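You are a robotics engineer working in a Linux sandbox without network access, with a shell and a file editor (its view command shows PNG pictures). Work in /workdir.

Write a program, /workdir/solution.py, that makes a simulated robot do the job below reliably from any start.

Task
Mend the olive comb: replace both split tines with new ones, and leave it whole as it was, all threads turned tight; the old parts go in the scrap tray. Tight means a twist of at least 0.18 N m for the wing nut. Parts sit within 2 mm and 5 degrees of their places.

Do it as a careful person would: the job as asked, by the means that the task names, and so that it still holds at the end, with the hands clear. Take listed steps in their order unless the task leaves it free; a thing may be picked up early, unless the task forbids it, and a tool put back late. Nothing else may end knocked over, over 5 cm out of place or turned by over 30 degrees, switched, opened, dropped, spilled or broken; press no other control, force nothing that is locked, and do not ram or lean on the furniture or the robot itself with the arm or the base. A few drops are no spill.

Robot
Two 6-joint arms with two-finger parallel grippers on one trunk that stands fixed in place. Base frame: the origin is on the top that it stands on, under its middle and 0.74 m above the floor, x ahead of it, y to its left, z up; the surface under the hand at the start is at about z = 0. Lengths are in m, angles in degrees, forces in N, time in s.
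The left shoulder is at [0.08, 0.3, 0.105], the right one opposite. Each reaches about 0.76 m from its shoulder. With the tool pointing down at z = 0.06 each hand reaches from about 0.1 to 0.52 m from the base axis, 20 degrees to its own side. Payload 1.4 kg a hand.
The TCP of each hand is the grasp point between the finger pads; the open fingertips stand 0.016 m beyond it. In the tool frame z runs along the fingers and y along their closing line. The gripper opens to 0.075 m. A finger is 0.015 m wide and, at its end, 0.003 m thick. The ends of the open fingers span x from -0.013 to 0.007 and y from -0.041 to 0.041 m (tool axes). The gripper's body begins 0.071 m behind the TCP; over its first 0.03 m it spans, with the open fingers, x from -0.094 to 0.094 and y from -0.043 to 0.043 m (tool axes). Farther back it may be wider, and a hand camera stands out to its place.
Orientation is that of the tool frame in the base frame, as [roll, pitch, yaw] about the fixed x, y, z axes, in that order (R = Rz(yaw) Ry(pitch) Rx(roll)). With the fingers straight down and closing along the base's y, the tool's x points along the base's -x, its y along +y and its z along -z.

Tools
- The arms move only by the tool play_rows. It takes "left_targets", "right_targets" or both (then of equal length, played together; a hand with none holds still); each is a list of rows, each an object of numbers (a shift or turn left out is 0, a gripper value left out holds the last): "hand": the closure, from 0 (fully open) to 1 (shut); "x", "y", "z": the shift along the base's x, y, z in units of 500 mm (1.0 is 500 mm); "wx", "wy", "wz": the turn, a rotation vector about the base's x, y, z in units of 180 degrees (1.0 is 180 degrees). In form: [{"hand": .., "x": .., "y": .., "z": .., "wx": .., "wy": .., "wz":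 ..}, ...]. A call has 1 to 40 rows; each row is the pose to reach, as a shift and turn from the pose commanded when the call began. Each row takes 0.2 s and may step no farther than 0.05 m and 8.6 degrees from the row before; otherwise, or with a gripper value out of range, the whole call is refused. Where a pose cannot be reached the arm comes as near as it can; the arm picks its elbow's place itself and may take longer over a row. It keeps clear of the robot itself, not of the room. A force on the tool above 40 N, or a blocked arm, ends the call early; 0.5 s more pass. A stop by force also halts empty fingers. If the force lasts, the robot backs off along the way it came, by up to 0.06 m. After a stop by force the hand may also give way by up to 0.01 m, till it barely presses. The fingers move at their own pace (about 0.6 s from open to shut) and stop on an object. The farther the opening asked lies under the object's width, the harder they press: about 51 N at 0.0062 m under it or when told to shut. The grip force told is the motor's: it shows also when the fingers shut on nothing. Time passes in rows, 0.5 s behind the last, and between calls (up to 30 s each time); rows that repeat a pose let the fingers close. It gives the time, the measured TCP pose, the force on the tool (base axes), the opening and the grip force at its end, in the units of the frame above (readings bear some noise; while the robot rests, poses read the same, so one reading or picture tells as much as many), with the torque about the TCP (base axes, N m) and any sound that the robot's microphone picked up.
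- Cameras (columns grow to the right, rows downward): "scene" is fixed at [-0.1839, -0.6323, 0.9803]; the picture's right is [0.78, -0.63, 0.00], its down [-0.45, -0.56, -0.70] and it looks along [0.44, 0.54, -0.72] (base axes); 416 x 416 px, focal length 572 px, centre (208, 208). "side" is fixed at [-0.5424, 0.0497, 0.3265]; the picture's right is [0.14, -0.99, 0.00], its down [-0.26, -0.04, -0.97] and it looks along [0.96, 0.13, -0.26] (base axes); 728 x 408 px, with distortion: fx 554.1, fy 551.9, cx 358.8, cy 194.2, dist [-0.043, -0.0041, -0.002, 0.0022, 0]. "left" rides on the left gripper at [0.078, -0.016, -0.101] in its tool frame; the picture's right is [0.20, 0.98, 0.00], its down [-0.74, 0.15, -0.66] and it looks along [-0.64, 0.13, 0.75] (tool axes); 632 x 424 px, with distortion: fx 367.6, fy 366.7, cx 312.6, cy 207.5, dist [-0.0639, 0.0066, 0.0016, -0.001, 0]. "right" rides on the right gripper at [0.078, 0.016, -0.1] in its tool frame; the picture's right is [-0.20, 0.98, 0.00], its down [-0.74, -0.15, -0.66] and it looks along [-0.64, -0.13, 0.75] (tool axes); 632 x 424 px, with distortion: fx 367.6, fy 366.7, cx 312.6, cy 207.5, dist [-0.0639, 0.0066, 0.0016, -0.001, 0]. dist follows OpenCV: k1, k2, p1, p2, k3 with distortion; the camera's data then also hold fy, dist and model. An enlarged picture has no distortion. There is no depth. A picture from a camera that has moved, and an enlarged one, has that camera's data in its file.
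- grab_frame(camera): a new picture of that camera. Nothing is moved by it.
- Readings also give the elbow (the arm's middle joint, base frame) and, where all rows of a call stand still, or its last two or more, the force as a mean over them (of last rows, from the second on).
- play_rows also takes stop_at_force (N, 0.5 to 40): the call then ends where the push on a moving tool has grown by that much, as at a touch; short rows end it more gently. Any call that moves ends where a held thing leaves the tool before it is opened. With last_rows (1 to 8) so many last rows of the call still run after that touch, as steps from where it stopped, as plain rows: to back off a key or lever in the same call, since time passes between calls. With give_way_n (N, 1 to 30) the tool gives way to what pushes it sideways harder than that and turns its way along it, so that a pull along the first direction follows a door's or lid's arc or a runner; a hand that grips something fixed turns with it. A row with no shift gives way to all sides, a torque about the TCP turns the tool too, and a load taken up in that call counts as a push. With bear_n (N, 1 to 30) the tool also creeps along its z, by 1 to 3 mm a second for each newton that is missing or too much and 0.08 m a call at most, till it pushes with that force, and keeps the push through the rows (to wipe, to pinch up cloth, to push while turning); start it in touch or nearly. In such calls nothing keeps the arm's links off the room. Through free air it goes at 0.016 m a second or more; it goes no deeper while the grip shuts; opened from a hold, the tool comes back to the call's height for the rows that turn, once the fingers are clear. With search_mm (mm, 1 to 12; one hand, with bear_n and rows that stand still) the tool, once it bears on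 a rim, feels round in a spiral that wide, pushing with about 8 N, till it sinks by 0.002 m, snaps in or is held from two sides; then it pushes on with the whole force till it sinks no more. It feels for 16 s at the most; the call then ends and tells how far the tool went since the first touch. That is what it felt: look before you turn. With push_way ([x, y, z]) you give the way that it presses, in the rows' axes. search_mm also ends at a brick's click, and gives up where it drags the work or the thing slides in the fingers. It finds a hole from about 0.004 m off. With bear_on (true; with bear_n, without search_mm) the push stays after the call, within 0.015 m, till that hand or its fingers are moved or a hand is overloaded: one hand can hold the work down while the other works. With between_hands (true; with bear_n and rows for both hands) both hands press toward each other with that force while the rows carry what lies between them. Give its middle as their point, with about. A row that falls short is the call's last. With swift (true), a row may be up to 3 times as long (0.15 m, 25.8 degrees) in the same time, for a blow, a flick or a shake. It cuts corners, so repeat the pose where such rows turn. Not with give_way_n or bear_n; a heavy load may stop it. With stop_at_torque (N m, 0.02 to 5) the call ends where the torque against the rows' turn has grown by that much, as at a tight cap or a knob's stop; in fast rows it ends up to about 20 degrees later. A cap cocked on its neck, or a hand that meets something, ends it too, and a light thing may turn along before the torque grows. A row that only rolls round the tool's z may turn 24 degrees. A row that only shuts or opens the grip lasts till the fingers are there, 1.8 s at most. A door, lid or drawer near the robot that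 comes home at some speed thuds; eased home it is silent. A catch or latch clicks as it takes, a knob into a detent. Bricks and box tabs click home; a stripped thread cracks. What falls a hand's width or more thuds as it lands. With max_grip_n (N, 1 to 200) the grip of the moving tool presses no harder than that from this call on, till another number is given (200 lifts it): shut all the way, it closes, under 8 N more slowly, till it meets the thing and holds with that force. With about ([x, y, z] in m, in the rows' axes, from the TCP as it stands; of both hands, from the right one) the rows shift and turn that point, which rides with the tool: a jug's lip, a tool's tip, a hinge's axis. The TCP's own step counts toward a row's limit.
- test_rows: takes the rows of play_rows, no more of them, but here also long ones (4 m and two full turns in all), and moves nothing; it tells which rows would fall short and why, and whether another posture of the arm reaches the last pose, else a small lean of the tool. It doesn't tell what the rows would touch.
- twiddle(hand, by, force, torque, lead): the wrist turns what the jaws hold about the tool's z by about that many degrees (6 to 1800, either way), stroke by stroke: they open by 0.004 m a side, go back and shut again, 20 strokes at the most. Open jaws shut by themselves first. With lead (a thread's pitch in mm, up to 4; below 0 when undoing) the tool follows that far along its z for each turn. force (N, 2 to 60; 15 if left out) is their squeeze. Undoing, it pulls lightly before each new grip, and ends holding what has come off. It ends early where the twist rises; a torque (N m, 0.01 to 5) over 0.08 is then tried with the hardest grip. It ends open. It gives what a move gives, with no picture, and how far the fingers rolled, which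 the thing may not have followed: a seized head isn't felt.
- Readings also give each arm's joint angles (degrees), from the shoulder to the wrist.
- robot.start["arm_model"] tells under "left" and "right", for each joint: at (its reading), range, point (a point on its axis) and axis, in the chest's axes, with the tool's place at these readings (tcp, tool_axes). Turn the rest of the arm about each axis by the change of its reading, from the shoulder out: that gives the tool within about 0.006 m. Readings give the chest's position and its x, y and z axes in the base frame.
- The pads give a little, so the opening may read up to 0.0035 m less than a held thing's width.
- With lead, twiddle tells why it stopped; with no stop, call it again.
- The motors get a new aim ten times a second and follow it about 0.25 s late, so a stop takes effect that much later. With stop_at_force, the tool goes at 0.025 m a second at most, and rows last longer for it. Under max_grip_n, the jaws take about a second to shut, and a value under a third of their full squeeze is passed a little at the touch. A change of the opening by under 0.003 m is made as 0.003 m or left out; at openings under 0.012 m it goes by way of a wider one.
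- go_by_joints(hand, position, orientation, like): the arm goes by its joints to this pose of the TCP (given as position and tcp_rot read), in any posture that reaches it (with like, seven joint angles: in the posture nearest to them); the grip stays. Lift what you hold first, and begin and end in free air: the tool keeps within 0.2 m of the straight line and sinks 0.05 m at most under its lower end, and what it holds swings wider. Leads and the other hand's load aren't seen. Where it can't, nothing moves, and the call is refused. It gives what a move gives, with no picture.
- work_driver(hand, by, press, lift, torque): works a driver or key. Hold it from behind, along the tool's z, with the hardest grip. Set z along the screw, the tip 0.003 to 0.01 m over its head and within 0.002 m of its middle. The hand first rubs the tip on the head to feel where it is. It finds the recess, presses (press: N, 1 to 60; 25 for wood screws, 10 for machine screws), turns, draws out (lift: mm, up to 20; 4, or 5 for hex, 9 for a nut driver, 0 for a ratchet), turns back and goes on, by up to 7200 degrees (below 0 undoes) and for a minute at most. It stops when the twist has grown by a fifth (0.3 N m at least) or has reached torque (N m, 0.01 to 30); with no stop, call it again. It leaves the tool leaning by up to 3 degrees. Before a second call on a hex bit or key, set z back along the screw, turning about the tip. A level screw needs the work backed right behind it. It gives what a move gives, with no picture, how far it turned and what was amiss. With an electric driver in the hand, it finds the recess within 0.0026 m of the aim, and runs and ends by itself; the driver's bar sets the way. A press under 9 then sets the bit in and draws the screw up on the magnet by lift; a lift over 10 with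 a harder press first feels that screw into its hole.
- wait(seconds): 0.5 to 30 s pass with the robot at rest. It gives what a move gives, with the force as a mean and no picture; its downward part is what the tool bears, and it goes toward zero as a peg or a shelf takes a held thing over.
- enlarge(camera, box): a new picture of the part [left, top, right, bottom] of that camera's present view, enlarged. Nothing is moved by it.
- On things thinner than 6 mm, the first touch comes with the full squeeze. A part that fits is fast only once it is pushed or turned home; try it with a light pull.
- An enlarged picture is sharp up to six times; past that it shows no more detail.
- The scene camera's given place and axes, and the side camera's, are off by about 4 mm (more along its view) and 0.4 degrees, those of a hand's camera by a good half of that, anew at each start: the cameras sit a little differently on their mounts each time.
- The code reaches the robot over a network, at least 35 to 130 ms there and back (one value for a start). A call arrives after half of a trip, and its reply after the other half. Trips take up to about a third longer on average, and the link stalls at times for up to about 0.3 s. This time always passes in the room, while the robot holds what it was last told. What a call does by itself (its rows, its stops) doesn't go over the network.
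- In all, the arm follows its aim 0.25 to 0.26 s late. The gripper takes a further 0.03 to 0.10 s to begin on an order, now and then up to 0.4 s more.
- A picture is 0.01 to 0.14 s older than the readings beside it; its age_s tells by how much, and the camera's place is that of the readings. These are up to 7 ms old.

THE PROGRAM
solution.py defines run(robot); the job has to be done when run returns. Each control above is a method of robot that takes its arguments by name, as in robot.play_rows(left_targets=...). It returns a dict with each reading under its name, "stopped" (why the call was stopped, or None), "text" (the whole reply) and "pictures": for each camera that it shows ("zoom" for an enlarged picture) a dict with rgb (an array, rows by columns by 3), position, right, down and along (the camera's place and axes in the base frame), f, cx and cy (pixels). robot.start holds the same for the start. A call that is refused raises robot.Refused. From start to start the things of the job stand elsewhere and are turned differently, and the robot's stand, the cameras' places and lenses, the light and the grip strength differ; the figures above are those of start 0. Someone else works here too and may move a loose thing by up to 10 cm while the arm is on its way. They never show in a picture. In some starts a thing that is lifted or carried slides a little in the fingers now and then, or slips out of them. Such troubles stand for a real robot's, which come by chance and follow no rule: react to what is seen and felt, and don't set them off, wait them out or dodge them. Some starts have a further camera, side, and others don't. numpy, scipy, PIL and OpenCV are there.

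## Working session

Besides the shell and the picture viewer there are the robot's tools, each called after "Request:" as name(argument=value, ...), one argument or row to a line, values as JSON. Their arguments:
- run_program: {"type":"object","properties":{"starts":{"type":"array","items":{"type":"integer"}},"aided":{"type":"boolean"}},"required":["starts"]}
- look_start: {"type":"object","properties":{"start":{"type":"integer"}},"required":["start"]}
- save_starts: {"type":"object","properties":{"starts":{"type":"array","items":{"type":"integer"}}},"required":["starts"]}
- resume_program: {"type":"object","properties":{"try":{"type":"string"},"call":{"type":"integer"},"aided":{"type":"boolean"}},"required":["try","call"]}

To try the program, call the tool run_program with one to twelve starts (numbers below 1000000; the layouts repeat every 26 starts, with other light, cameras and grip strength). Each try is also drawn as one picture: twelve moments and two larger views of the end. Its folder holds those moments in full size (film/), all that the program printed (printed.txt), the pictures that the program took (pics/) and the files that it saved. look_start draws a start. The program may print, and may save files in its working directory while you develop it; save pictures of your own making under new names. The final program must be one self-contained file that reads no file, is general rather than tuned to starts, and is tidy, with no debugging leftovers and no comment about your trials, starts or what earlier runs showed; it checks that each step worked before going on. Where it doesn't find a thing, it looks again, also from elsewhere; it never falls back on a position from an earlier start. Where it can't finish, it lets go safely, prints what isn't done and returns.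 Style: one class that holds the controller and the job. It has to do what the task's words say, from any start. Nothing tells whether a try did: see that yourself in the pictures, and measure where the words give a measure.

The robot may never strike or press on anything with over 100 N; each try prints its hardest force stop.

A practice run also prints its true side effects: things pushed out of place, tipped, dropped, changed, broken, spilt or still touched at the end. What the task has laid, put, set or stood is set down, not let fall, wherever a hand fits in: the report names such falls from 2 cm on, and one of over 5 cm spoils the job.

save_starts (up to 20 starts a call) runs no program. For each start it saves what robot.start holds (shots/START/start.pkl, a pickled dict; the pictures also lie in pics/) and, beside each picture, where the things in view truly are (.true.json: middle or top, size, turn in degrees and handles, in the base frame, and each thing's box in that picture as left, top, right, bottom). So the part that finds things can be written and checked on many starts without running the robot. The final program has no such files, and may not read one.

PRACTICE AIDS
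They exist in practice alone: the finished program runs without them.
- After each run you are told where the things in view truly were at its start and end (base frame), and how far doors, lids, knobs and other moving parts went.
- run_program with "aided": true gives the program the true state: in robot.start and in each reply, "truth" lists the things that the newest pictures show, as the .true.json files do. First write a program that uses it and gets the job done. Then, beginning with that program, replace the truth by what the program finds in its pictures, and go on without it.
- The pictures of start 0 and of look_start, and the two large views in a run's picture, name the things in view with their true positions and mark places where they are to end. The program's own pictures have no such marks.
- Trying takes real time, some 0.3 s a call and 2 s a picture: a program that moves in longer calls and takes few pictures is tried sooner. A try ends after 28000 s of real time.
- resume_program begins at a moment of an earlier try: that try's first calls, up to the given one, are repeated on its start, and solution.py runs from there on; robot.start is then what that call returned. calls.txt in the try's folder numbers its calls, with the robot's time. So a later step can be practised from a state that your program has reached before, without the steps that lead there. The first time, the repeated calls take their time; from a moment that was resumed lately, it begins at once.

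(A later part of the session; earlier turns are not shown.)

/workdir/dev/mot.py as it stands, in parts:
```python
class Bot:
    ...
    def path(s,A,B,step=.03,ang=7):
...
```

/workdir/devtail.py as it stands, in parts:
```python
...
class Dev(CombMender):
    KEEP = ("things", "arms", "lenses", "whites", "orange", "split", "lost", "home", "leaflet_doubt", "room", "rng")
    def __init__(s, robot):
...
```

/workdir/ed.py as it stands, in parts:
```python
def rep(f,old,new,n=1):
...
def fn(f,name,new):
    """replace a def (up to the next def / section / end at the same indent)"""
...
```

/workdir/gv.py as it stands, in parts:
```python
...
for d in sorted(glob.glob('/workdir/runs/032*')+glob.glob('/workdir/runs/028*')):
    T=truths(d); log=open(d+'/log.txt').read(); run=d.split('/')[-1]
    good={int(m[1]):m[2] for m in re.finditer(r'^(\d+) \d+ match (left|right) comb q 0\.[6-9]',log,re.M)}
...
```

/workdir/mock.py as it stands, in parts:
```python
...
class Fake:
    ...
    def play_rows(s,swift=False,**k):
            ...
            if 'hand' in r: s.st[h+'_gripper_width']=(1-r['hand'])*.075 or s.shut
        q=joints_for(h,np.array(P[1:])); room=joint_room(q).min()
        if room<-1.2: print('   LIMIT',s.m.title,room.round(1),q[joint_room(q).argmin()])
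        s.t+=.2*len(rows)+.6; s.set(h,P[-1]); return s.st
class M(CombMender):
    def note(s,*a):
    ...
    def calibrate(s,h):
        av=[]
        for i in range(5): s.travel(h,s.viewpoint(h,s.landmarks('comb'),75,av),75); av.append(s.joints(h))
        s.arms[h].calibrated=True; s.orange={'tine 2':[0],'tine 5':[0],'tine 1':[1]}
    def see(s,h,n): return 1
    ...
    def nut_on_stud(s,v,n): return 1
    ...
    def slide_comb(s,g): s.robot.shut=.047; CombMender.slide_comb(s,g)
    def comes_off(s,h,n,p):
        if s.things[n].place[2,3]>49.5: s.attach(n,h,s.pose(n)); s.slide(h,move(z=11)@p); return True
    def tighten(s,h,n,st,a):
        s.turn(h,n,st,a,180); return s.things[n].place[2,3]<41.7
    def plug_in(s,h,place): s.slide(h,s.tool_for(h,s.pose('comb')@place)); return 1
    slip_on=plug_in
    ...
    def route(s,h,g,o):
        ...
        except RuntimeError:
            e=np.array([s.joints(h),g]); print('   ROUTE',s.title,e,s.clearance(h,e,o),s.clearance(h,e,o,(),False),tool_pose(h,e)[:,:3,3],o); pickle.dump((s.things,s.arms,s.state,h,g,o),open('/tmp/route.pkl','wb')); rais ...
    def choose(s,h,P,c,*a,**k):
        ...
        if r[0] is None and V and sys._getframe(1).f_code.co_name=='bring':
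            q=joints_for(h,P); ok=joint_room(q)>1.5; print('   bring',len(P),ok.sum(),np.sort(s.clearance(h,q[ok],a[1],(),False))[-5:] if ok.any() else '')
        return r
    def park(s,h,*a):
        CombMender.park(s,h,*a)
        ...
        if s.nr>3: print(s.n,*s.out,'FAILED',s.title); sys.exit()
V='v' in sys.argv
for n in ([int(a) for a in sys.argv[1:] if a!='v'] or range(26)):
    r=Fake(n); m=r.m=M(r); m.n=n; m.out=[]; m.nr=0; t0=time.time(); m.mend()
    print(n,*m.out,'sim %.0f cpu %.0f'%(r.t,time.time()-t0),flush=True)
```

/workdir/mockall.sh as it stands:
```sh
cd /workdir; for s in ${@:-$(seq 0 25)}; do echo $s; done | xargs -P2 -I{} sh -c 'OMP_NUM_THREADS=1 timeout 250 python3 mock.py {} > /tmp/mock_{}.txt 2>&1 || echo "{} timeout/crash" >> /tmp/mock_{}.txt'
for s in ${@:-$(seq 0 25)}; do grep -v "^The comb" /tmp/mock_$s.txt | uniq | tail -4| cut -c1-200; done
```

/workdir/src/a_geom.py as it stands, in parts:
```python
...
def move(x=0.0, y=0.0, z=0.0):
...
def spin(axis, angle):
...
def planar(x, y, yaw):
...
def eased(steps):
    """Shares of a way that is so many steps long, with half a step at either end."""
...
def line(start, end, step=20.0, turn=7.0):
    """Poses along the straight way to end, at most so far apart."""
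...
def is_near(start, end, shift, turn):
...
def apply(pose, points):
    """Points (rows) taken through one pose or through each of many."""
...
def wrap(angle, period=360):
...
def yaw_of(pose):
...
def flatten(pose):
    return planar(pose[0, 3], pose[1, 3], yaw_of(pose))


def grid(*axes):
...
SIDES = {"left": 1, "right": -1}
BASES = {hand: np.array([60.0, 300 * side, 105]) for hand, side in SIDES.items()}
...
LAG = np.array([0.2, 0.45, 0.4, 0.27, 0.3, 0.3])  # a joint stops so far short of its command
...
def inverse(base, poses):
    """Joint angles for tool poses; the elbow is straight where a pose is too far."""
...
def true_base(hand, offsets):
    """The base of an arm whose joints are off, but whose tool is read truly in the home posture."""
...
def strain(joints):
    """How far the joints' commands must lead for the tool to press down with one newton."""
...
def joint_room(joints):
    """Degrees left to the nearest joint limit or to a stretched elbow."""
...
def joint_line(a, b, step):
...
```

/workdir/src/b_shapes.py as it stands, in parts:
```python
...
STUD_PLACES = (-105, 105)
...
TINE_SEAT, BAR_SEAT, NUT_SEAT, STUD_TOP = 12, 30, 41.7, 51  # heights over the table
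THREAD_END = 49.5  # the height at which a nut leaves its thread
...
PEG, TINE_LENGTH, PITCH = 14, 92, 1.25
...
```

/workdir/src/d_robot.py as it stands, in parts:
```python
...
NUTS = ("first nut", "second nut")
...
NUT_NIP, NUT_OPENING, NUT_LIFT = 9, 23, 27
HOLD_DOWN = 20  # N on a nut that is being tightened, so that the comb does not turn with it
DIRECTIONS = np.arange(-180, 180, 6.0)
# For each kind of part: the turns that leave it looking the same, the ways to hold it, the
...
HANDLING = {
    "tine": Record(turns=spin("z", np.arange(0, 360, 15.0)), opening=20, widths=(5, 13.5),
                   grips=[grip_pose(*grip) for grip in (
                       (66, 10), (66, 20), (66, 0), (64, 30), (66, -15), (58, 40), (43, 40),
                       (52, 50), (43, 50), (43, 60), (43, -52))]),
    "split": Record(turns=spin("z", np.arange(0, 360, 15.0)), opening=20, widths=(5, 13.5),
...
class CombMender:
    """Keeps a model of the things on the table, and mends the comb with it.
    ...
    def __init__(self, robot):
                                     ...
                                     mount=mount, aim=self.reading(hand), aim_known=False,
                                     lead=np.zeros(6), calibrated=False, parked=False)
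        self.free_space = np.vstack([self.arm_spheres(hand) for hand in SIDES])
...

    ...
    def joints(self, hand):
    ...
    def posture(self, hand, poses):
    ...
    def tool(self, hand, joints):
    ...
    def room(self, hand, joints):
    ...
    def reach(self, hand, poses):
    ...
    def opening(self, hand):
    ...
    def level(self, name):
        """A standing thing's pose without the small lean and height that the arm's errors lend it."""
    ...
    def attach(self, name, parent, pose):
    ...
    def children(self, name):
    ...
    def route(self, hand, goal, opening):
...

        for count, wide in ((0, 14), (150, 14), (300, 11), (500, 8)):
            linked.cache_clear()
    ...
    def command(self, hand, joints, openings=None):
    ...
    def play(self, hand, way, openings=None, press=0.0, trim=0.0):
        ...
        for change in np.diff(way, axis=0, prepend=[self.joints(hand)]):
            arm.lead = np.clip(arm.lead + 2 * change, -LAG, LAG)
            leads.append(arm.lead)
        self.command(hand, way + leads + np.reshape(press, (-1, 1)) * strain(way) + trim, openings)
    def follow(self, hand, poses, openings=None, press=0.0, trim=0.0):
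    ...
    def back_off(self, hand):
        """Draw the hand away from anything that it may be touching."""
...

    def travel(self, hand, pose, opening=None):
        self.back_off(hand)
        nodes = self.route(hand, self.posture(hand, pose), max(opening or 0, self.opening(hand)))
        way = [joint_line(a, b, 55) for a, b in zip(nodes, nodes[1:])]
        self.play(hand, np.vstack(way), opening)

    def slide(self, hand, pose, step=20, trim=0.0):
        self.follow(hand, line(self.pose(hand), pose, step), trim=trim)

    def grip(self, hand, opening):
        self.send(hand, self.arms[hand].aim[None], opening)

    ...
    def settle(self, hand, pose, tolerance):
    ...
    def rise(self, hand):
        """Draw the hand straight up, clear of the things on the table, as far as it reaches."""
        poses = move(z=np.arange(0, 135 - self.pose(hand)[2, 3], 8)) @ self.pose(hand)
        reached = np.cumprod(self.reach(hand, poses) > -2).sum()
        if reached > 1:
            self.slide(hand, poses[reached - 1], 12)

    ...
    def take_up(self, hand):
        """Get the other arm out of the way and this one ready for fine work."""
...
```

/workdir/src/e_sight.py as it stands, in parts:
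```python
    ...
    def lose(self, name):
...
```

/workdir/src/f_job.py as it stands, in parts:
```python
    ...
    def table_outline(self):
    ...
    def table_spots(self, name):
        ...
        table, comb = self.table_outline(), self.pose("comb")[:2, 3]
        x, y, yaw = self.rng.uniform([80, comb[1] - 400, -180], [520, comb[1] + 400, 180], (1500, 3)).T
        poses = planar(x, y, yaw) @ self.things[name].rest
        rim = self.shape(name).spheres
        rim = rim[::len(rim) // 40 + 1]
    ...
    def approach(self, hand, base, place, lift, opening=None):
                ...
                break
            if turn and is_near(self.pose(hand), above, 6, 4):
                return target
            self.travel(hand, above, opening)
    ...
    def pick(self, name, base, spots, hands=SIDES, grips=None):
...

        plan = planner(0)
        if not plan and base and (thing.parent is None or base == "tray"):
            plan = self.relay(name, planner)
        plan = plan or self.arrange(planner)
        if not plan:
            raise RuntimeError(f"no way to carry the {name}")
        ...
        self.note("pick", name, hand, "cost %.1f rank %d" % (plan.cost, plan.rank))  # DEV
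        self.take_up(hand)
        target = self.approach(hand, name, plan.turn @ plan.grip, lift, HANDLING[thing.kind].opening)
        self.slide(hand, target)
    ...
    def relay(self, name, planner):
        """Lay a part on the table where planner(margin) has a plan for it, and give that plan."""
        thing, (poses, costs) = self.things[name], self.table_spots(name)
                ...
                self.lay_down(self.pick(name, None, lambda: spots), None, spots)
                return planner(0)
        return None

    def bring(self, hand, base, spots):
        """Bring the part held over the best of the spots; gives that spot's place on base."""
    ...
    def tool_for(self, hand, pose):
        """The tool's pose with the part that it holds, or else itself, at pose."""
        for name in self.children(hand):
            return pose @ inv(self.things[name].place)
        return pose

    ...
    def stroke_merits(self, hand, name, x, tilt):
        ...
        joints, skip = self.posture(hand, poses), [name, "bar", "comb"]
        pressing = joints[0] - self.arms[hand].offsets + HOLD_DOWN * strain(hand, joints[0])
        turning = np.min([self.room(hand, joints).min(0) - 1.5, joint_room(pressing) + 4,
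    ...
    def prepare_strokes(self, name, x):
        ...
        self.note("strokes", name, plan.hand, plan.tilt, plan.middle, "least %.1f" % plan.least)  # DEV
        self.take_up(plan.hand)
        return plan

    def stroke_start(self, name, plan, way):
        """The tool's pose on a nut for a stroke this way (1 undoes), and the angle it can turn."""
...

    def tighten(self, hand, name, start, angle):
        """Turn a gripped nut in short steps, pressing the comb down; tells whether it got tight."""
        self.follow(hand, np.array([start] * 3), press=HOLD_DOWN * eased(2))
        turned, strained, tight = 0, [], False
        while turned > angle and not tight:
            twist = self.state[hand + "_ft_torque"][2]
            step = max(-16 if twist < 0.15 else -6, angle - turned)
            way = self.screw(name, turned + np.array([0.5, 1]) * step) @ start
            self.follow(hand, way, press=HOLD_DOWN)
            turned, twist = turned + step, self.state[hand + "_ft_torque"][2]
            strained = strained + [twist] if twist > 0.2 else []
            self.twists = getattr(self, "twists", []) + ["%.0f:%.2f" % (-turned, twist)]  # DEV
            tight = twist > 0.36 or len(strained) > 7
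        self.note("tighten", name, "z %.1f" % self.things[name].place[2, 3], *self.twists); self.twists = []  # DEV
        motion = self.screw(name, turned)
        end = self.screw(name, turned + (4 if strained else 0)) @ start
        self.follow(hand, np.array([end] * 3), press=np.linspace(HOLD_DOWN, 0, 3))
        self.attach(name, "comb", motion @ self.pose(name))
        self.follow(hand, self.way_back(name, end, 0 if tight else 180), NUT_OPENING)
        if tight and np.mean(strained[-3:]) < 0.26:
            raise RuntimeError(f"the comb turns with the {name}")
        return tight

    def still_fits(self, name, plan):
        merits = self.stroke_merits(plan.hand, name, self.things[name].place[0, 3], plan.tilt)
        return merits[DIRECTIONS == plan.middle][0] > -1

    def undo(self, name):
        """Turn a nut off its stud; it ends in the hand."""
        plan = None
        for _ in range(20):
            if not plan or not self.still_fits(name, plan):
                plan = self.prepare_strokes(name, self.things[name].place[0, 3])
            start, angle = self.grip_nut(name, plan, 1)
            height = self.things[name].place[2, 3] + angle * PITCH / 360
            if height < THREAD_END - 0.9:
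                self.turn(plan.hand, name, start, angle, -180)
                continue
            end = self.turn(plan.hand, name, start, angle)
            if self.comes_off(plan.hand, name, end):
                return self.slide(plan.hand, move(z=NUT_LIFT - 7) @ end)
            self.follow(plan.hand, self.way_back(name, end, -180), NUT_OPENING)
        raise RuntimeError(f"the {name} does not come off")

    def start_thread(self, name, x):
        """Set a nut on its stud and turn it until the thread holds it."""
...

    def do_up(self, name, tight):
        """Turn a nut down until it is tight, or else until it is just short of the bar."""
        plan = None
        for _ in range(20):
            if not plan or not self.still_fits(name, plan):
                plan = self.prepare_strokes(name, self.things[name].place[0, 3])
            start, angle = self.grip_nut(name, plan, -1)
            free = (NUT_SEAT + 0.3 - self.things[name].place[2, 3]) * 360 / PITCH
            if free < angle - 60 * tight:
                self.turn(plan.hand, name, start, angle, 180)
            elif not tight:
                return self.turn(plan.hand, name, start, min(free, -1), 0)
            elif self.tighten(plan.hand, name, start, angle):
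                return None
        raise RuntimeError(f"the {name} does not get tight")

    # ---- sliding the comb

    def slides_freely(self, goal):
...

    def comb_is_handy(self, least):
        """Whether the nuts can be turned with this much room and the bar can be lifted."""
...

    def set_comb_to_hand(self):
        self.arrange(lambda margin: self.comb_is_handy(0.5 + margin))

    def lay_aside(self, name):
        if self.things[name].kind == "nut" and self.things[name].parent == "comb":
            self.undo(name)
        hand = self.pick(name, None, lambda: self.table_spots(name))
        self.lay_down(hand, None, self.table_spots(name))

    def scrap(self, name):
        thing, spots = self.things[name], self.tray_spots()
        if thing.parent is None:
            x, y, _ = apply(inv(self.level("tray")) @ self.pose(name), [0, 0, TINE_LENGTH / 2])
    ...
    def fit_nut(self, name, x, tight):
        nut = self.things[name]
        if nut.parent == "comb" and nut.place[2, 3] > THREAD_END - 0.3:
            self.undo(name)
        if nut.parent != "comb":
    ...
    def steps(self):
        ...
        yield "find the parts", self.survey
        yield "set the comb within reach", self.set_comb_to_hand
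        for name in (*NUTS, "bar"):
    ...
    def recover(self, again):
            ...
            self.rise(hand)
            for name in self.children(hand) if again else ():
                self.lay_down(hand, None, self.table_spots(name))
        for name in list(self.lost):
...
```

```bash
cd /workdir && grep -H -E "TROUBLE|TEXT" runs/0[23]*/log.txt | sed 's/runs\///; s/\/log.txt//' | cut -c1-190 | tail -50
```

```text
028_start47:366 509 TEXT stopped in row 12 (left hand): the arm was blocked; the commanded pose is now the measured one time_s: 509.3 | left_position: [0.2167, 0.2371, 0.1596] | left_tcp_rot
028_start47:366 509 TROUBLE RuntimeError: the left arm was stopped: stopped in row 12 (left hand): the arm was blocked; the commanded pose is now the measured one ['insist', 'fit', 'bring', 
028_start47:369 514 TEXT None time_s: 513.6 | left_position: [0.2577, 0.3638, 0.1351] | left_tcp_rot: [178.1, -1.7, 100.0] | left_ft_force: [-0.3, 0.5, -0.1] | left_ft_torque: [-0.01, 0.06, 
028_start47:380 524 TEXT None time_s: 524.0 | left_position: [0.2329, 0.4094, 0.104] | left_tcp_rot: [171.7, 15.4, 96.5] | left_ft_force: [3.3, -11.4, 13.9] | left_ft_torque: [0.27, 0.08, -0
028_start47:380 524 TROUBLE RuntimeError: the left arm was stopped: None ['insist', 'fit', 'insert', 'hover', 'play', 'send']
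028_start47:406 553 TROUBLE RuntimeError: the comb is not where it was ['insist', 'fit', 'bring', 'approach', 'see', 'lose']
028_start47:409 556 TROUBLE RuntimeError: no way to put the bar in place ['insist', 'fit', 'bring']
028_start47:410 557 TROUBLE RuntimeError: no way to put the bar in place ['insist', 'fit', 'bring']
028_start47:411 558 TROUBLE RuntimeError: no way to put the bar in place ['insist', 'recover', 'lay_down', 'bring']
032_start52:595 869 TROUBLE RuntimeError: no room to turn the second nut ['insist', 'recheck', 'prepare_strokes']
032_start54:164 244 TEXT None time_s: 243.7 | left_position: [0.2204, 0.4287, 0.174] | left_tcp_rot: [-178.9, 13.6, -139.3] | left_ft_force: [1.8, 0.3, 1.0] | left_ft_torque: [0.0, -0.04, -0
032_start54:164 244 TROUBLE RuntimeError: the right arm fell short: None ['insist', 'lay_aside', 'undo', 'turn', 'play', 'send']
032_start54:167 246 TEXT None time_s: 246.4 | left_position: [0.2204, 0.4287, 0.174] | left_tcp_rot: [-178.9, 13.6, -139.3] | left_ft_force: [1.4, 1.1, 1.0] | left_ft_torque: [-0.02, -0.03, 
032_start54:167 246 TROUBLE RuntimeError: the right arm fell short: None ['insist', 'recover', 'rise', 'slide', 'play', 'send']
032_start54:170 249 TEXT None time_s: 248.9 | left_position: [0.2204, 0.4287, 0.174] | left_tcp_rot: [-178.9, 13.6, -139.3] | left_ft_force: [1.1, 0.5, 1.7] | left_ft_torque: [-0.03, -0.08, 
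032_start54:170 249 TROUBLE RuntimeError: the right arm fell short: None ['insist', 'recover', 'rise', 'slide', 'play', 'send']
032_start54:173 252 TEXT None time_s: 251.5 | left_position: [0.2204, 0.4287, 0.174] | left_tcp_rot: [-178.9, 13.6, -139.3] | left_ft_force: [2.2, 1.0, 1.1] | left_ft_torque: [0.0, -0.06, -0
032_start54:173 252 TROUBLE RuntimeError: the right arm fell short: None ['insist', 'recover', 'rise', 'slide', 'play', 'send']
032_start54:176 254 TEXT None time_s: 254.2 | left_position: [0.2204, 0.4287, 0.174] | left_tcp_rot: [-178.9, 13.6, -139.3] | left_ft_force: [1.7, 0.9, 1.0] | left_ft_torque: [-0.02, -0.04, 
032_start54:176 254 TROUBLE RuntimeError: the right arm fell short: None ['insist', 'recover', 'rise', 'slide', 'play', 'send']
032_start54:179 257 TEXT None time_s: 256.9 | left_position: [0.2204, 0.4287, 0.174] | left_tcp_rot: [-178.9, 13.6, -139.3] | left_ft_force: [1.6, 0.5, 1.6] | left_ft_torque: [0.0, -0.01, -0
032_start54:179 257 TROUBLE RuntimeError: the right arm fell short: None ['insist', 'recover', 'rise', 'slide', 'play', 'send']
032_start54:182 259 TEXT None time_s: 259.4 | left_position: [0.2204, 0.4287, 0.174] | left_tcp_rot: [-178.9, 13.6, -139.3] | left_ft_force: [2.2, 1.4, 1.1] | left_ft_torque: [0.04, -0.02, -
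032_start54:182 259 TROUBLE RuntimeError: the right arm fell short: None ['insist', 'recover', 'rise', 'slide', 'play', 'send']
032_start54:185 262 TEXT None time_s: 261.8 | left_position: [0.2204, 0.4287, 0.174] | left_tcp_rot: [-178.9, 13.6, -139.3] | left_ft_force: [1.4, 0.9, 1.8] | left_ft_torque: [0.03, -0.06, 0
032_start54:185 262 TROUBLE RuntimeError: the right arm fell short: None ['insist', 'recover', 'rise', 'slide', 'play', 'send']
032_start54:188 264 TEXT None time_s: 264.4 | left_position: [0.2204, 0.4287, 0.174] | left_tcp_rot: [-178.9, 13.6, -139.3] | left_ft_force: [1.4, 1.1, 1.4] | left_ft_torque: [0.0, -0.05, 0.
032_start54:188 264 TROUBLE RuntimeError: the right arm fell short: None ['insist', 'recover', 'rise', 'slide', 'play', 'send']
032_start60:271 418 TROUBLE RuntimeError: the tray is not where it was ['insist', 'scrap', 'lay_down', 'bring', 'approach', 'see', 'lose']
032_start62:121 182 TEXT None time_s: 182.1 | left_position: [0.5023, 0.3091, 0.0899] | left_tcp_rot: [-177.4, 4.2, 95.8] | left_ft_force: [0.6, -0.2, 0.1] | left_ft_torque: [0.01, 0.0, 0.02
032_start62:121 182 TROUBLE RuntimeError: the left arm fell short: None ['insist', 'lay_aside', 'undo', 'grip_nut', 'travel', 'play', 'send']
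032_start62:124 185 TEXT None time_s: 184.8 | left_position: [0.5017, 0.3091, 0.0894] | left_tcp_rot: [-177.2, 4.1, 95.8] | left_ft_force: [3.1, -0.2, 0.0] | left_ft_torque: [0.03, -0.02, 0.
032_start62:124 185 TROUBLE RuntimeError: the left arm fell short: None ['insist', 'recover', 'rise', 'slide', 'play', 'send']
032_start62:127 188 TEXT None time_s: 187.6 | left_position: [0.5017, 0.3091, 0.0894] | left_tcp_rot: [-177.2, 4.1, 95.8] | left_ft_force: [1.2, 0.6, 0.5] | left_ft_torque: [-0.03, -0.01, 0.
032_start62:127 188 TROUBLE RuntimeError: the left arm fell short: None ['insist', 'recover', 'rise', 'slide', 'play', 'send']
032_start62:130 190 TEXT None time_s: 190.4 | left_position: [0.5009, 0.3092, 0.0886] | left_tcp_rot: [-177.0, 4.1, 95.8] | left_ft_force: [1.1, -0.3, 0.1] | left_ft_torque: [0.0, -0.02, 0.0
032_start62:130 190 TROUBLE RuntimeError: the left arm fell short: None ['insist', 'recover', 'rise', 'slide', 'play', 'send']
032_start62:133 193 TEXT None time_s: 193.4 | left_position: [0.5014, 0.3091, 0.0884] | left_tcp_rot: [-177.1, 4.1, 95.8] | left_ft_force: [-0.3, 0.4, -0.5] | left_ft_torque: [0.01, 0.0, 0.0
032_start62:133 193 TROUBLE RuntimeError: the left arm fell short: None ['insist', 'recover', 'rise', 'slide', 'play', 'send']
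032_start71:286 447 TROUBLE RuntimeError: the comb is not where it was ['insist', 'fit', 'bring', 'approach', 'see', 'lose']
032_start71:402 559 TROUBLE RuntimeError: no way to carry the bar ['insist', 'fit', 'pick']
032_start71:419 584 TROUBLE RuntimeError: the bar is not where it was ['insist', 'fit', 'pick', 'approach', 'see', 'lose']
032_start71:435 603 TEXT stopped in row 5 (left hand): the held thing left the tool; the commanded pose is now the measured one time_s: 603.3 | left_position: [0.2912, 0.032, 0.0563] | left_
032_start71:435 603 TROUBLE RuntimeError: the left arm fell short: stopped in row 5 (left hand): the held thing left the tool; the commanded pose is now the measured one ['insist', 'fit', 'p
032_start71:482 656 TROUBLE RuntimeError: the right hand cannot get into place ['insist', 'fit_nut', 'start_thread', 'pick', 'approach']
032_start71:509 680 TROUBLE RuntimeError: the right hand cannot get into place ['insist', 'fit_nut', 'start_thread', 'approach']
032_start71:511 683 TROUBLE RuntimeError: no room to turn the first nut ['insist', 'fit_nut', 'start_thread', 'prepare_strokes']
032_start71:523 694 TROUBLE RuntimeError: the right hand cannot get into place ['insist', 'recover', 'lay_down', 'bring', 'approach']
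032_start71:525 697 TROUBLE RuntimeError: no room to turn the first nut ['insist', 'fit_nut', 'start_thread', 'prepare_strokes']
033_start55:447 409 TROUBLE RuntimeError: cannot get over the second nut ['insist', 'until', 'probe', 'grip_nut']
```

```bash
cd /workdir && cat > /tmp/e2.py <<'EOF'
import sys; sys.path.insert(0,'/workdir')
from ed import *
rep('f_job','strain(hand, joints[0])','strain(joints[0])')
rep('d_robot','np.cumprod(self.reach(hand, poses) > -2)','np.cumprod(self.reach(hand, poses[1:]) > -0.5)')
rep('d_robot','''        if reached > 1:
            self.slide(hand, poses[reached - 1], 12)''','''        if reached:
            self.slide(hand, poses[reached], 12)''')
rep('d_robot','''        poses = move(z=np.arange(0, 135 - self.pose(hand)[2, 3], 8)) @ self.pose(hand)
''','''        poses = move(z=np.arange(0, max(135 - self.pose(hand)[2, 3], 9), 8)) @ self.pose(hand)
''')
rep('d_robot','HOLD_DOWN = 20 ','HOLD_DOWN = 25 ')
rep('d_robot','''                                     lead=np.zeros(6), calibrated=False, parked=False)''',
'''                                     lag=LAG, sag=np.zeros(6), lead=np.zeros(6), calibrated=False,
                                     parked=False)''')
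rep('d_robot','''            arm.lead = np.clip(arm.lead + 2 * change, -LAG, LAG)
            leads.append(arm.lead)''','''            arm.lead = np.clip(arm.lead + 2 * change, -arm.lag, arm.lag)
            leads.append(arm.lead + arm.sag)''')
fn('d_robot','travel','''
    def travel(self, hand, pose, opening=None):
        """Go to a pose by a free way, and learn the joints' friction from how they arrive."""
        self.back_off(hand)
        nodes = self.route(hand, self.posture(hand, pose), max(opening or 0, self.opening(hand)))
        way = [joint_line(a, b, 55) for a, b in zip(nodes, nodes[1:])]
        self.play(hand, np.vstack(way), opening)
        arm, miss = self.arms[hand], np.clip(nodes[-1] - self.joints(hand), -0.6, 0.6)
        arm.sag = np.clip(arm.sag + 0.1 * miss, -0.5, 0.5)
        arm.lag = np.clip(arm.lag + 0.1 * miss * arm.lead / arm.lag, 0.1, 0.8)
''')
rep('d_robot','((0, 14), (150, 14), (300, 11), (500, 8))','((0, 18), (150, 18), (300, 12), (500, 8))')
# approach
rep('f_job','''            if turn and is_near(self.pose(hand), above, 6, 4):
                return target''','''            if turn and is_near(self.pose(hand), above, 12, 4):
                self.settle(hand, above, 4)
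                return target''')
# pick
rep('f_job','''        plan = planner(0)
        if not plan and base and (thing.parent is None or base == "tray"):
            plan = self.relay(name, planner)
        plan = plan or self.arrange(planner)
        if not plan:''','''        movable = base and (thing.parent is None or base == "tray")
        plan = self.arrange(planner, name if movable else None)
        if not plan:''')
rep('f_job','''        self.take_up(hand)
        target = self.approach(hand, name, plan.turn''','''        target = self.approach(hand, name, plan.turn''')
rep('f_job','"""Lay a part on the table where planner(margin) has a plan for it, and give that plan."""','"""Lay a part on the table where planner(margin) has a plan; tells whether there is room."""')
rep('f_job','''                return planner(0)
        return None

    def bring''','''                return True
        return False

    def bring''')
rep('f_job','''        self.take_up(plan.hand)
        return plan

    def stroke_start''','''        return plan

    def stroke_start''')
fn('f_job','arrange','''
    def shift_comb(self, planner):
        """Slide the comb as little as it takes for planner(margin) to have a plan, if that helps."""
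        comb, here = self.things["comb"], self.level("comb")
        shifts = self.rng.normal(0, [1, 1, 0.4], (300, 3))
        shifts *= (np.geomspace(15, 180, 300) / norm(shifts * [1, 1, 2.5], axis=1))[:, None]
        before, table = comb.place, self.table_outline()
        for x, y, yaw in shifts:
            goal = move(x, y) @ here @ spin("z", yaw)
            ends = apply(goal, [(-80, 0, 0), (80, 0, 0)])[:, :2]
            if (table.find_simplex(ends) >= 0).all() and self.slides_freely(goal):
                comb.place = goal
                plan, comb.place = planner(1.5), before
                if plan and self.plan_slide(goal):
                    self.note("slide comb by", np.round([x, y, yaw]))  # DEV
                    self.slide_comb(goal)
                    return True
        return False

    def arrange(self, planner, part=None):
        """A plan from planner(margin) whose hand is ready; to get one, move the part or the comb."""
        for _ in range(6):
            plan = planner(0)
            if plan:
                exact = self.arms[plan.hand].calibrated
                self.take_up(plan.hand)
                if exact:
                    return plan
            elif not (part and self.relay(part, planner) or self.shift_comb(planner)):
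                break
        return None
''')
fn('f_job','comb_is_handy','''
    def plan_work(self, margin):
        """The plan for the first nut, if both nuts can be turned and the bar can be lifted."""
        plans = [self.plan_strokes(name, x, 0.5 + margin) for name, x in zip(NUTS, STUD_PLACES)]
        handling = HANDLING["bar"]
        takes = (self.level("bar") @ handling.turns[:, None] @ handling.grips).reshape(-1, 4, 4)
        handy = all(plans) and any(self.choose(hand, takes, np.zeros(len(takes)), 90, handling.opening,
                                               skip=["bar", *NUTS])[1] < 8 for hand in SIDES)
        return plans[0] if handy else None
''')
fn('f_job','set_comb_to_hand','')
rep('f_job','yield "set the comb within reach", self.set_comb_to_hand','yield "set the comb within reach", self.arrange, self.plan_work')
fn('f_job','stroke_start','''
    def stroke_start(self, name, plan, way, firm):
        """The tool's pose on a nut for a stroke this way (1 undoes), and the angle it can turn.

        For a firm stroke the fingers keep well off the bar and come already close to the wings.
        """
        pose = move(z=3 * firm) @ self.pose(name)
        ahead = wrap(way * (yaw_of(pose) - plan.middle) + 18 + 6 * firm, 180) - 18 + 6 * firm
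        ahead = max(ahead, -96)
        start = pose @ spin("z", plan.middle + way * ahead - yaw_of(pose))
        return start @ plan.grip, way * (96 - ahead)
''')
fn('f_job','grip_nut','''
    def grip_nut(self, name, plan, way, firm):
        """Look at a nut on its stud and grip it; gives the tool's pose and the stroke's angle."""
        hand, lifts = plan.hand, move(z=np.array([NUT_LIFT, 45, 65]) - 3 * firm)
        for _ in range(5):
            target, _ = self.stroke_start(name, plan, way, firm)
            if not is_near(self.pose(hand), lifts[0] @ target, 45, 25):
                reached = self.reach(hand, lifts @ target) > 2
                self.travel(hand, lifts[max(reached.sum() - 1, 0)] @ target, NUT_OPENING)
            elif not is_near(self.pose(hand), lifts[0] @ target, 9, 16):
                self.travel(hand, lifts[0] @ target, NUT_OPENING)
            if not self.nut_on_stud(self.see(hand, "comb") or self.lose("comb"), name):
                self.lose(name)
            target, angle = self.stroke_start(name, plan, way, firm)
            if is_near(self.pose(hand), lifts[0] @ target, 9, 16):
                break
        else:
            raise RuntimeError(f"cannot get over the {name}")
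        over = move(z=20) @ target
        way_down = np.vstack([line(self.pose(hand), over, 20, 16)[-2:], line(over, target, 20)])
        self.follow(hand, way_down, NUT_OPENING)
        self.settle(hand, target, 1.6)
        self.close_on(hand, name)
        return target, angle
''')
fn('f_job','turn','''
    def turn(self, hand, name, start, angle, back=None, press=4):
        """Turn a gripped nut, pressing so that the comb stays; gives the tool's end pose.

        With an angle for back, the hand then lets go, rises and turns by that for the next stroke.
        """
        motions = self.screw(name, np.r_[[0] * (press // 10), eased(abs(angle) / 15) * angle])
        way = np.vstack([motions, motions[-1:]]) @ start
        presses, openings, end = [press] * len(motions) + [0], [0] * len(way), way[-1]
        if back is not None:
            away = self.way_back(name, end, back)
            way, presses = np.vstack([way, away]), presses + [0] * len(away)
            openings += [NUT_OPENING] * len(away)
        self.follow(hand, way, openings, presses)
        self.attach(name, "comb", motions[-1] @ self.pose(name))
        return end
''')
fn('f_job','tighten','''
    def tighten(self, hand, name, start, angle):
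        """Turn a gripped nut in short steps, pressing the comb down; tells whether it got tight."""
        angles, nut, heading = np.arange(0, angle, -4.0), self.things[name], yaw_of(self.pose("comb"))
        way = self.screw(name, angles) @ start
        self.follow(hand, way[[0, 0, 0]], press=HOLD_DOWN * eased(2))
        step, twists, dragged, tight = 0, [0], 0, False
        while step < len(way) - 1 and not tight and dragged < 8:
            step = min(step + (1 if max(twists[-2:]) > 0.18 else 2), len(way) - 1)
            self.follow(hand, way[[step]], press=HOLD_DOWN)
            twists.append(self.state[hand + "_ft_torque"][2])
            if twists[-1] > 0.3 or twists[-1] > 0.2 and len(twists) % 4 == 0:
                self.see(hand, "comb")
                dragged = wrap(heading - yaw_of(self.pose("comb")))
            twist = np.mean(twists[-2:])
            tight = twist > (TIGHT if dragged < 3 else TIGHT - 0.09) or twists[-1] > TIGHT + 0.15
            self.twists = getattr(self, "twists", []) + ["%.0f:%.2f" % (-angles[step], twists[-1]) + (",%.0f" % dragged if dragged > 0.5 else "")]  # DEV
        self.note("tighten", name, "z %.1f" % nut.place[2, 3], tight, *getattr(self, "twists", [])); self.twists = []  # DEV
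        end = way[max(step - (twists[-1] > 0.2), 0)]
        self.follow(hand, np.array([end] * 3), press=np.linspace(HOLD_DOWN, 0, 3))
        self.attach(name, "comb", self.screw(name, min(angles[step] + dragged, 0)) @ self.pose(name))
        self.follow(hand, self.way_back(name, end, 0 if tight or dragged >= 8 else 180), NUT_OPENING)
        if dragged >= 8 and not tight:
            raise RuntimeError(f"the comb turns with the {name}")
        return tight
''')
rep('d_robot','''DIRECTIONS = np''','''TIGHT = 0.37  # N m read at the wrist; about 0.1 of it is the joints' friction and the reading's noise
DIRECTIONS = np''')
fn('f_job','undo','''
    def undo(self, name):
        """Turn a nut off its stud; it ends in the hand."""
        nut, plan = self.things[name], None
        for _ in range(20):
            if not plan or not self.still_fits(name, plan):
                plan = self.prepare_strokes(name, nut.place[0, 3])
            firm = nut.place[2, 3] < NUT_SEAT + 0.25
            start, angle = self.grip_nut(name, plan, 1, firm)
            if nut.place[2, 3] + angle * PITCH / 360 < THREAD_END - 0.9:
                self.turn(plan.hand, name, start, angle, -180, HOLD_DOWN if firm else 4)
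                continue
            end = self.turn(plan.hand, name, start, angle)
            if self.comes_off(plan.hand, name, end):
                return self.slide(plan.hand, move(z=NUT_LIFT - 7) @ end)
            self.follow(plan.hand, self.way_back(name, end, -180), NUT_OPENING)
        raise RuntimeError(f"the {name} does not come off")
''')
fn('f_job','do_up','''
    def do_up(self, name, tight):
        """Turn a nut down until it is tight, or else until it is just short of the bar."""
        nut, plan = self.things[name], None
        for _ in range(22):
            if not plan or not self.still_fits(name, plan):
                plan = self.prepare_strokes(name, nut.place[0, 3])
            firm = tight and nut.place[2, 3] < NUT_SEAT + 1.4
            start, angle = self.grip_nut(name, plan, -1, firm)
            free = (NUT_SEAT + 0.3 - nut.place[2, 3]) * 360 / PITCH
            if not tight and free > angle:
                return self.turn(plan.hand, name, start, min(free, -1), 0)
            if not firm:
                self.turn(plan.hand, name, start, angle, 180)
            elif self.tighten(plan.hand, name, start, angle):
                return None
        raise RuntimeError(f"the {name} does not get tight")
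''')
fn('f_job','lay_aside','''
    def lay_aside(self, name):
        thing = self.things[name]
        if thing.kind == "nut" and thing.parent == "comb":
            self.undo(name)
        if thing.parent is not None:
            hand = self.pick(name, None, lambda: self.table_spots(name))
            self.lay_down(hand, None, self.table_spots(name))
''')
rep('f_job','''THREAD_END - 0.3:
            self.undo(name)''','''THREAD_END - 0.3:
            self.lay_aside(name)''')
rep('f_job','''            for name in self.children(hand) if again else ():
                self.lay_down(hand, None, self.table_spots(name))''','''            for name in self.children(hand):
                if again or name in NUTS:
                    self.lay_down(hand, None, self.table_spots(name))''')
EOF
python3 /tmp/e2.py && sed -i 's/"leaflet_doubt", "room", "rng"/"leaflet_doubt", "free_space", "rng"/' devtail.py && cat > /tmp/e3.py <<'EOF'
s=open('/workdir/mock.py').read()
s=s.replace("q=joints_for(h,np.array(P[1:])); room=joint_room(q).min()\n        if room<-1.2:","q=inverse(BASES[h],np.array(P[1:])); room=joint_room(q).min()\n        if room<-.3:")
s=s.replace("tool_pose(h,e)","s.tool(h,e)").replace("q=joints_for(h,P); ok=joint_room(q)>1.5","q=s.posture(h,P); ok=s.room(h,q)>1.5")
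s=s.replace("        s.arms[h].calibrated=True;","        o=np.random.default_rng(SEED*1000+s.n*2+(h=='left')).normal(0,[.5,.5,.7,2.4,1.2,2.7]); s.arms[h].offsets=o; s.arms[h].base=true_base(h,o)\n        s.arms[h].calibrated=True;")
s=s.replace("V='v' in sys.argv","V='v' in sys.argv\nimport os\nSEED=int(os.environ.get('SEED',0))")
s=s.replace("    def park(s,h,*a):","""    def command(s,h,j,o=None):
        r=joint_room(j-s.arms[h].offsets).min()
        if r<-1.5 and sys._getframe(3).f_code.co_name!='turn': s.out.append('CLIP%.0f:%s'%(r,sys._getframe(2).f_code.co_name))
        CombMender.command(s,h,j,o)
    def play(s,h,*a,**k):
        s.arms[h].lag=np.full(6,1e-3); s.arms[h].sag=np.zeros(6); CombMender.play(s,h,*a,**k)
    def park(s,h,*a):""")
s=s.replace("        s.nr+=1\n","        s.nr+=1; s.out.append('TROUBLE:'+str(sys.exc_info()[1]))\n")
open('/workdir/mock.py','w').write(s)
EOF
python3 /tmp/e3.py && time bash mockall.sh 0 2 19 13
```

```text
0 Pr[ 339 -251] l6:5.0 l18:3.4 l/1 l/0 (80) l/0 (79) l/5 l/3 l/1 l6:5.0 l/0 l6:5.0 l18:3.4 l/0 l18:3.4 l6:5.0 sim 606 cpu 12
2 Pr[ 273 -300] l18:3.4 r18:2.0 l/2 r/0 (77) r/0 (76) l/1 l/3 l/2 l18:3.4 l/0 l18:3.4 r18:2.0 r/0 r18:2.0 l18:3.4 sim 627 cpu 10
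19 back3 r6:2.4 l6:6.8 l/1 r/0 (77) r/0 (77) l/1 r/5 l/1 r6:2.4 r/0 r6:2.4 l6:6.8 l/0 l6:6.8 r6:2.4 sim 646 cpu 20
13 Pr[ 261 -373] l18:3.4 l18:3.2 l/0 l/0 (77) l/0 (82) l/5 l/3 l/0 l18:3.4 l/0 l18:3.4 l18:3.2 l/0 l18:3.2 l18:3.4 sim 603 cpu 12
real	0m31.712s
user	0m54.900s
sys	0m1.672s
```

```bash
cd /workdir && time bash mockall.sh 2>&1 | cut -c1-220
```

```text
0 Pr[ 339 -251] l6:5.0 l18:3.4 l/1 l/0 (80) l/0 (79) l/5 l/3 l/1 l6:5.0 l/0 l6:5.0 l18:3.4 l/0 l18:3.4 l6:5.0 sim 606 cpu 12
Trouble: no way to put the bar in place
1 Pr[ 374 -245] l18:3.2 l18:3.4 l/1 TROUBLE:no way to put the bar in place TROUBLE:no way to put the bar in place r/0 (80) r/0 (74) l/1 l/1 l/1 l18:3.2 l/0 l18:3.2 r18:3.5 r/0 r18:3.5 l18:3.2 sim 614 
2 Pr[ 273 -300] l18:3.4 r18:2.0 l/2 r/0 (77) r/0 (76) l/1 l/3 l/2 l18:3.4 l/0 l18:3.4 r18:2.0 r/0 r18:2.0 l18:3.4 sim 627 cpu 10
3 back2 l6:2.2 l18:3.2 l/1 l/0 (72) l/0 (75) l/3 l/1 l/1 l6:2.2 l/0 l6:2.2 l18:3.2 l/0 l18:3.2 l6:2.2 sim 608 cpu 10
4 back2 l18:3.2 l6:3.0 l/2 r/0 (80) r/3 (63) l/1 l/1 l/1 l18:3.2 l/0 l18:3.2 l6:3.0 l/0 l6:3.0 l18:3.2 sim 609 cpu 22
5 back3 slide[  6. -12.   8.] l0:4.9 l18:2.4 l/0 l/0 (75) l/0 (70) l/3 l/1 l/0 l0:4.9 l/0 l0:4.9 l18:2.4 l/0 l18:2.4 l0:4.9 sim 612 cpu 34
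 [-20.    -8.3  100.12  73.18   0.    -0.  ]] [ 1.98 10.48] [ 1.98 10.48] [[252.79 373.8  146.9 ]
 [293.4  215.05 174.92]] 74.89999999999999
Trouble: no free way for the left arm
6 back4 TROUBLE:no free way for the left arm r18:3.2 r12:0.7 r/0 r/3 (65) r/4 (49) r/1 r/1 r/0 r18:3.2 r/0 r18:3.2 r12:0.7 r/0 r12:0.7 r18:3.2 sim 604 cpu 23
Trouble: no way to put the bar in place
7 Pr[ 245 -407] slide[ 13. -31.  12.] l18:3.3 l18:3.3 l/0 TROUBLE:no way to put the bar in place l/2 (64) l/0 (74) l/1 l/1 l/0 l18:3.3 l/0 l18:3.3 l18:3.3 l/0 l18:3.3 l18:3.3 sim 618 cpu 46
8 back2 slide[-49.  30.  -7.] l6:3.1 l18:3.2 l/1 l/0 (74) l/0 (75) l/5 l/3 l/1 l6:3.1 l/0 l6:3.1 l18:3.2 l/0 l18:3.2 l6:3.1 sim 634 cpu 46
9 Pr[ 273 -300] l6:5.6 l18:2.7 l/1 l/0 (69) l/0 (76) l/5 l/3 l/1 l6:5.6 l/0 l6:5.6 l18:2.7 l/0 l18:2.7 l6:5.6 sim 608 cpu 10
10 back2 slide[-11.   0.   4.] l6:2.5 l18:2.6 l/1 l/0 (75) l/0 (78) l/3 l/3 l/1 l6:2.5 l/0 l6:2.5 l18:2.6 l/0 l18:2.6 l6:2.5 sim 613 cpu 14
11 Pr[ 197 -463] slide[ 18. -15.  -5.] l18:2.4 l6:2.2 l/2 r/0 (72) r/0 (77) l/1 l/1 l/2 l18:2.4 l/0 l18:2.4 r18:3.2 r/0 r18:3.2 l18:2.4 sim 625 cpu 51
12 Pr[ 273 -300] slide[-87. -41.  21.] l6:3.5 l18:3.2 l/1 l/0 (75) l/0 (81) l/5 l/3 l/1 l6:3.5 l/0 l6:3.5 l18:3.2 l/0 l18:3.2 l6:3.5 sim 623 cpu 38
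13 Pr[ 261 -373] l18:3.4 l18:3.2 l/0 l/0 (77) l/0 (82) l/5 l/3 l/0 l18:3.4 l/0 l18:3.4 l18:3.2 l/0 l18:3.2 l18:3.4 sim 603 cpu 13
14 Pr[ 223 -437] back3 slide[-38. -12.  19.] l18:3.3 l6:3.8 l/1 r/3 (45) r/0 (36) l/1 l/1 l/1 l18:3.3 l/0 l18:3.3 l6:3.8 l/0 l6:3.8 l18:3.3 back4 sim 643 cpu 55
15 Pr[ 133 -501] back3 l18:2.3 r0:5.2 r/0 l/0 (75) l/0 (72) r/1 r/1 r/1 r18:3.2 r/0 r18:3.2 r0:5.2 r/0 r0:5.2 r18:3.2 sim 625 cpu 13
16 Pr[  60 -513] back2 l18:3.3 r0:3.3 r/0 r/0 (77) r/0 (77) r/1 r/1 r/0 l18:3.3 l/0 l18:3.3 r0:3.3 r/0 r0:3.3 l18:3.3 sim 624 cpu 14
17 Pr[ 374 -245] slide[15. -2.  4.] l6:7.1 l18:2.7 l/0 l/2 (72) l/0 (69) l/3 l/1 l/0 l6:7.1 l/0 l6:7.1 l18:2.7 l/0 l18:2.7 l6:7.1 sim 609 cpu 19
18 back5 slide[24. 35. -1.] l18:3.2 l18:3.3 l/0 l/0 (75) l/0 (75) l/3 l/3 l/0 l18:3.2 l/0 l18:3.2 l18:3.3 l/0 l18:3.3 l18:3.2 sim 619 cpu 43
19 back3 r6:2.4 l6:6.8 l/1 r/0 (77) r/0 (77) l/1 r/5 l/1 r6:2.4 r/0 r6:2.4 l6:6.8 l/0 l6:6.8 r6:2.4 sim 646 cpu 21
20 Pr[ 378 -300] l18:3.1 l6:6.1 l/2 r/0 (78) r/0 (78) l/1 l/1 l/2 l18:3.1 l/0 l18:3.1 l6:6.1 l/0 l6:6.1 l18:3.1 sim 613 cpu 24
21 Pr[ 245 -407] slide[ 9. 11.  3.] l18:3.3 l18:3.2 l/0 l/0 (74) l/0 (70) l/1 l/1 l/0 l18:3.3 l/0 l18:3.3 l18:3.2 l/0 l18:3.2 l18:3.3 sim 607 cpu 18
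22 back3 slide[ 7. -9.  5.] l0:6.4 l18:3.2 l/1 l/0 (74) l/0 (75) l/3 l/3 l/1 l0:6.4 l/0 l0:6.4 l18:3.2 l/0 l18:3.2 l0:6.4 sim 621 cpu 18
23 Pr[ 197 -463] slide[15. -0. -1.] r18:3.2 r18:3.2 r/0 r/0 (70) r/0 (80) l/1 r/5 r/0 r18:3.2 r/0 r18:3.2 r18:3.2 r/0 r18:3.2 r18:3.2 sim 637 cpu 24
24 Pr[ 270 -337] l18:3.4 l18:3.2 l/0 l/0 (74) l/0 (70) l/5 l/3 l/0 l18:3.4 l/0 l18:3.4 l18:3.2 l/0 l18:3.2 l18:3.4 sim 600 cpu 11
25 Pr[ 270 -337] l6:7.6 l18:3.4 l/0 l/0 (72) l/0 (73) l/3 l/3 l/0 l6:7.6 l/0 l6:7.6 l18:3.4 l/0 l18:3.4 l6:7.6 sim 602 cpu 12
real	5m17.689s
user	10m14.052s
sys	0m10.932s
```

```bash
cd /workdir && cat > /tmp/e4.py <<'EOF'
import sys; sys.path.insert(0,'/workdir')
from ed import *
rep('f_job','''        x, y, yaw = self.rng.uniform([80, comb[1] - 400, -180], [520, comb[1] + 400, 180], (1500, 3)).T
        poses = planar(x, y, yaw) @ self.things[name].rest
''','''        x, y, yaw = np.random.default_rng(0).uniform([80, -400, 0], [520, 400, 360], (3000, 3)).T
        poses = planar(x, y + self.home[1, 3], yaw) @ self.things[name].rest
''')
EOF
python3 /tmp/e4.py; bash mockall.sh 1 7 | cut -c1-200; python3 build.py troubles=25
```

```text
1 Pr[ 374 -245] l18:3.2 l18:3.4 l/0 r/0 (74) r/0 (82) l/1 l/1 l/0 l18:3.2 l/0 l18:3.2 r18:3.5 r/0 r18:3.5 l18:3.2 sim 615 cpu 23
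7 Pr[ 245 -407] slide[ 13. -31.  12.] l18:3.3 l18:3.3 l/0 l/2 (74) l/3 (64) l/1 l/1 l/0 l18:3.3 l/0 l18:3.3 l18:3.3 l/0 l18:3.3 l18:3.3 sim 619 cpu 47
2136 lines
```

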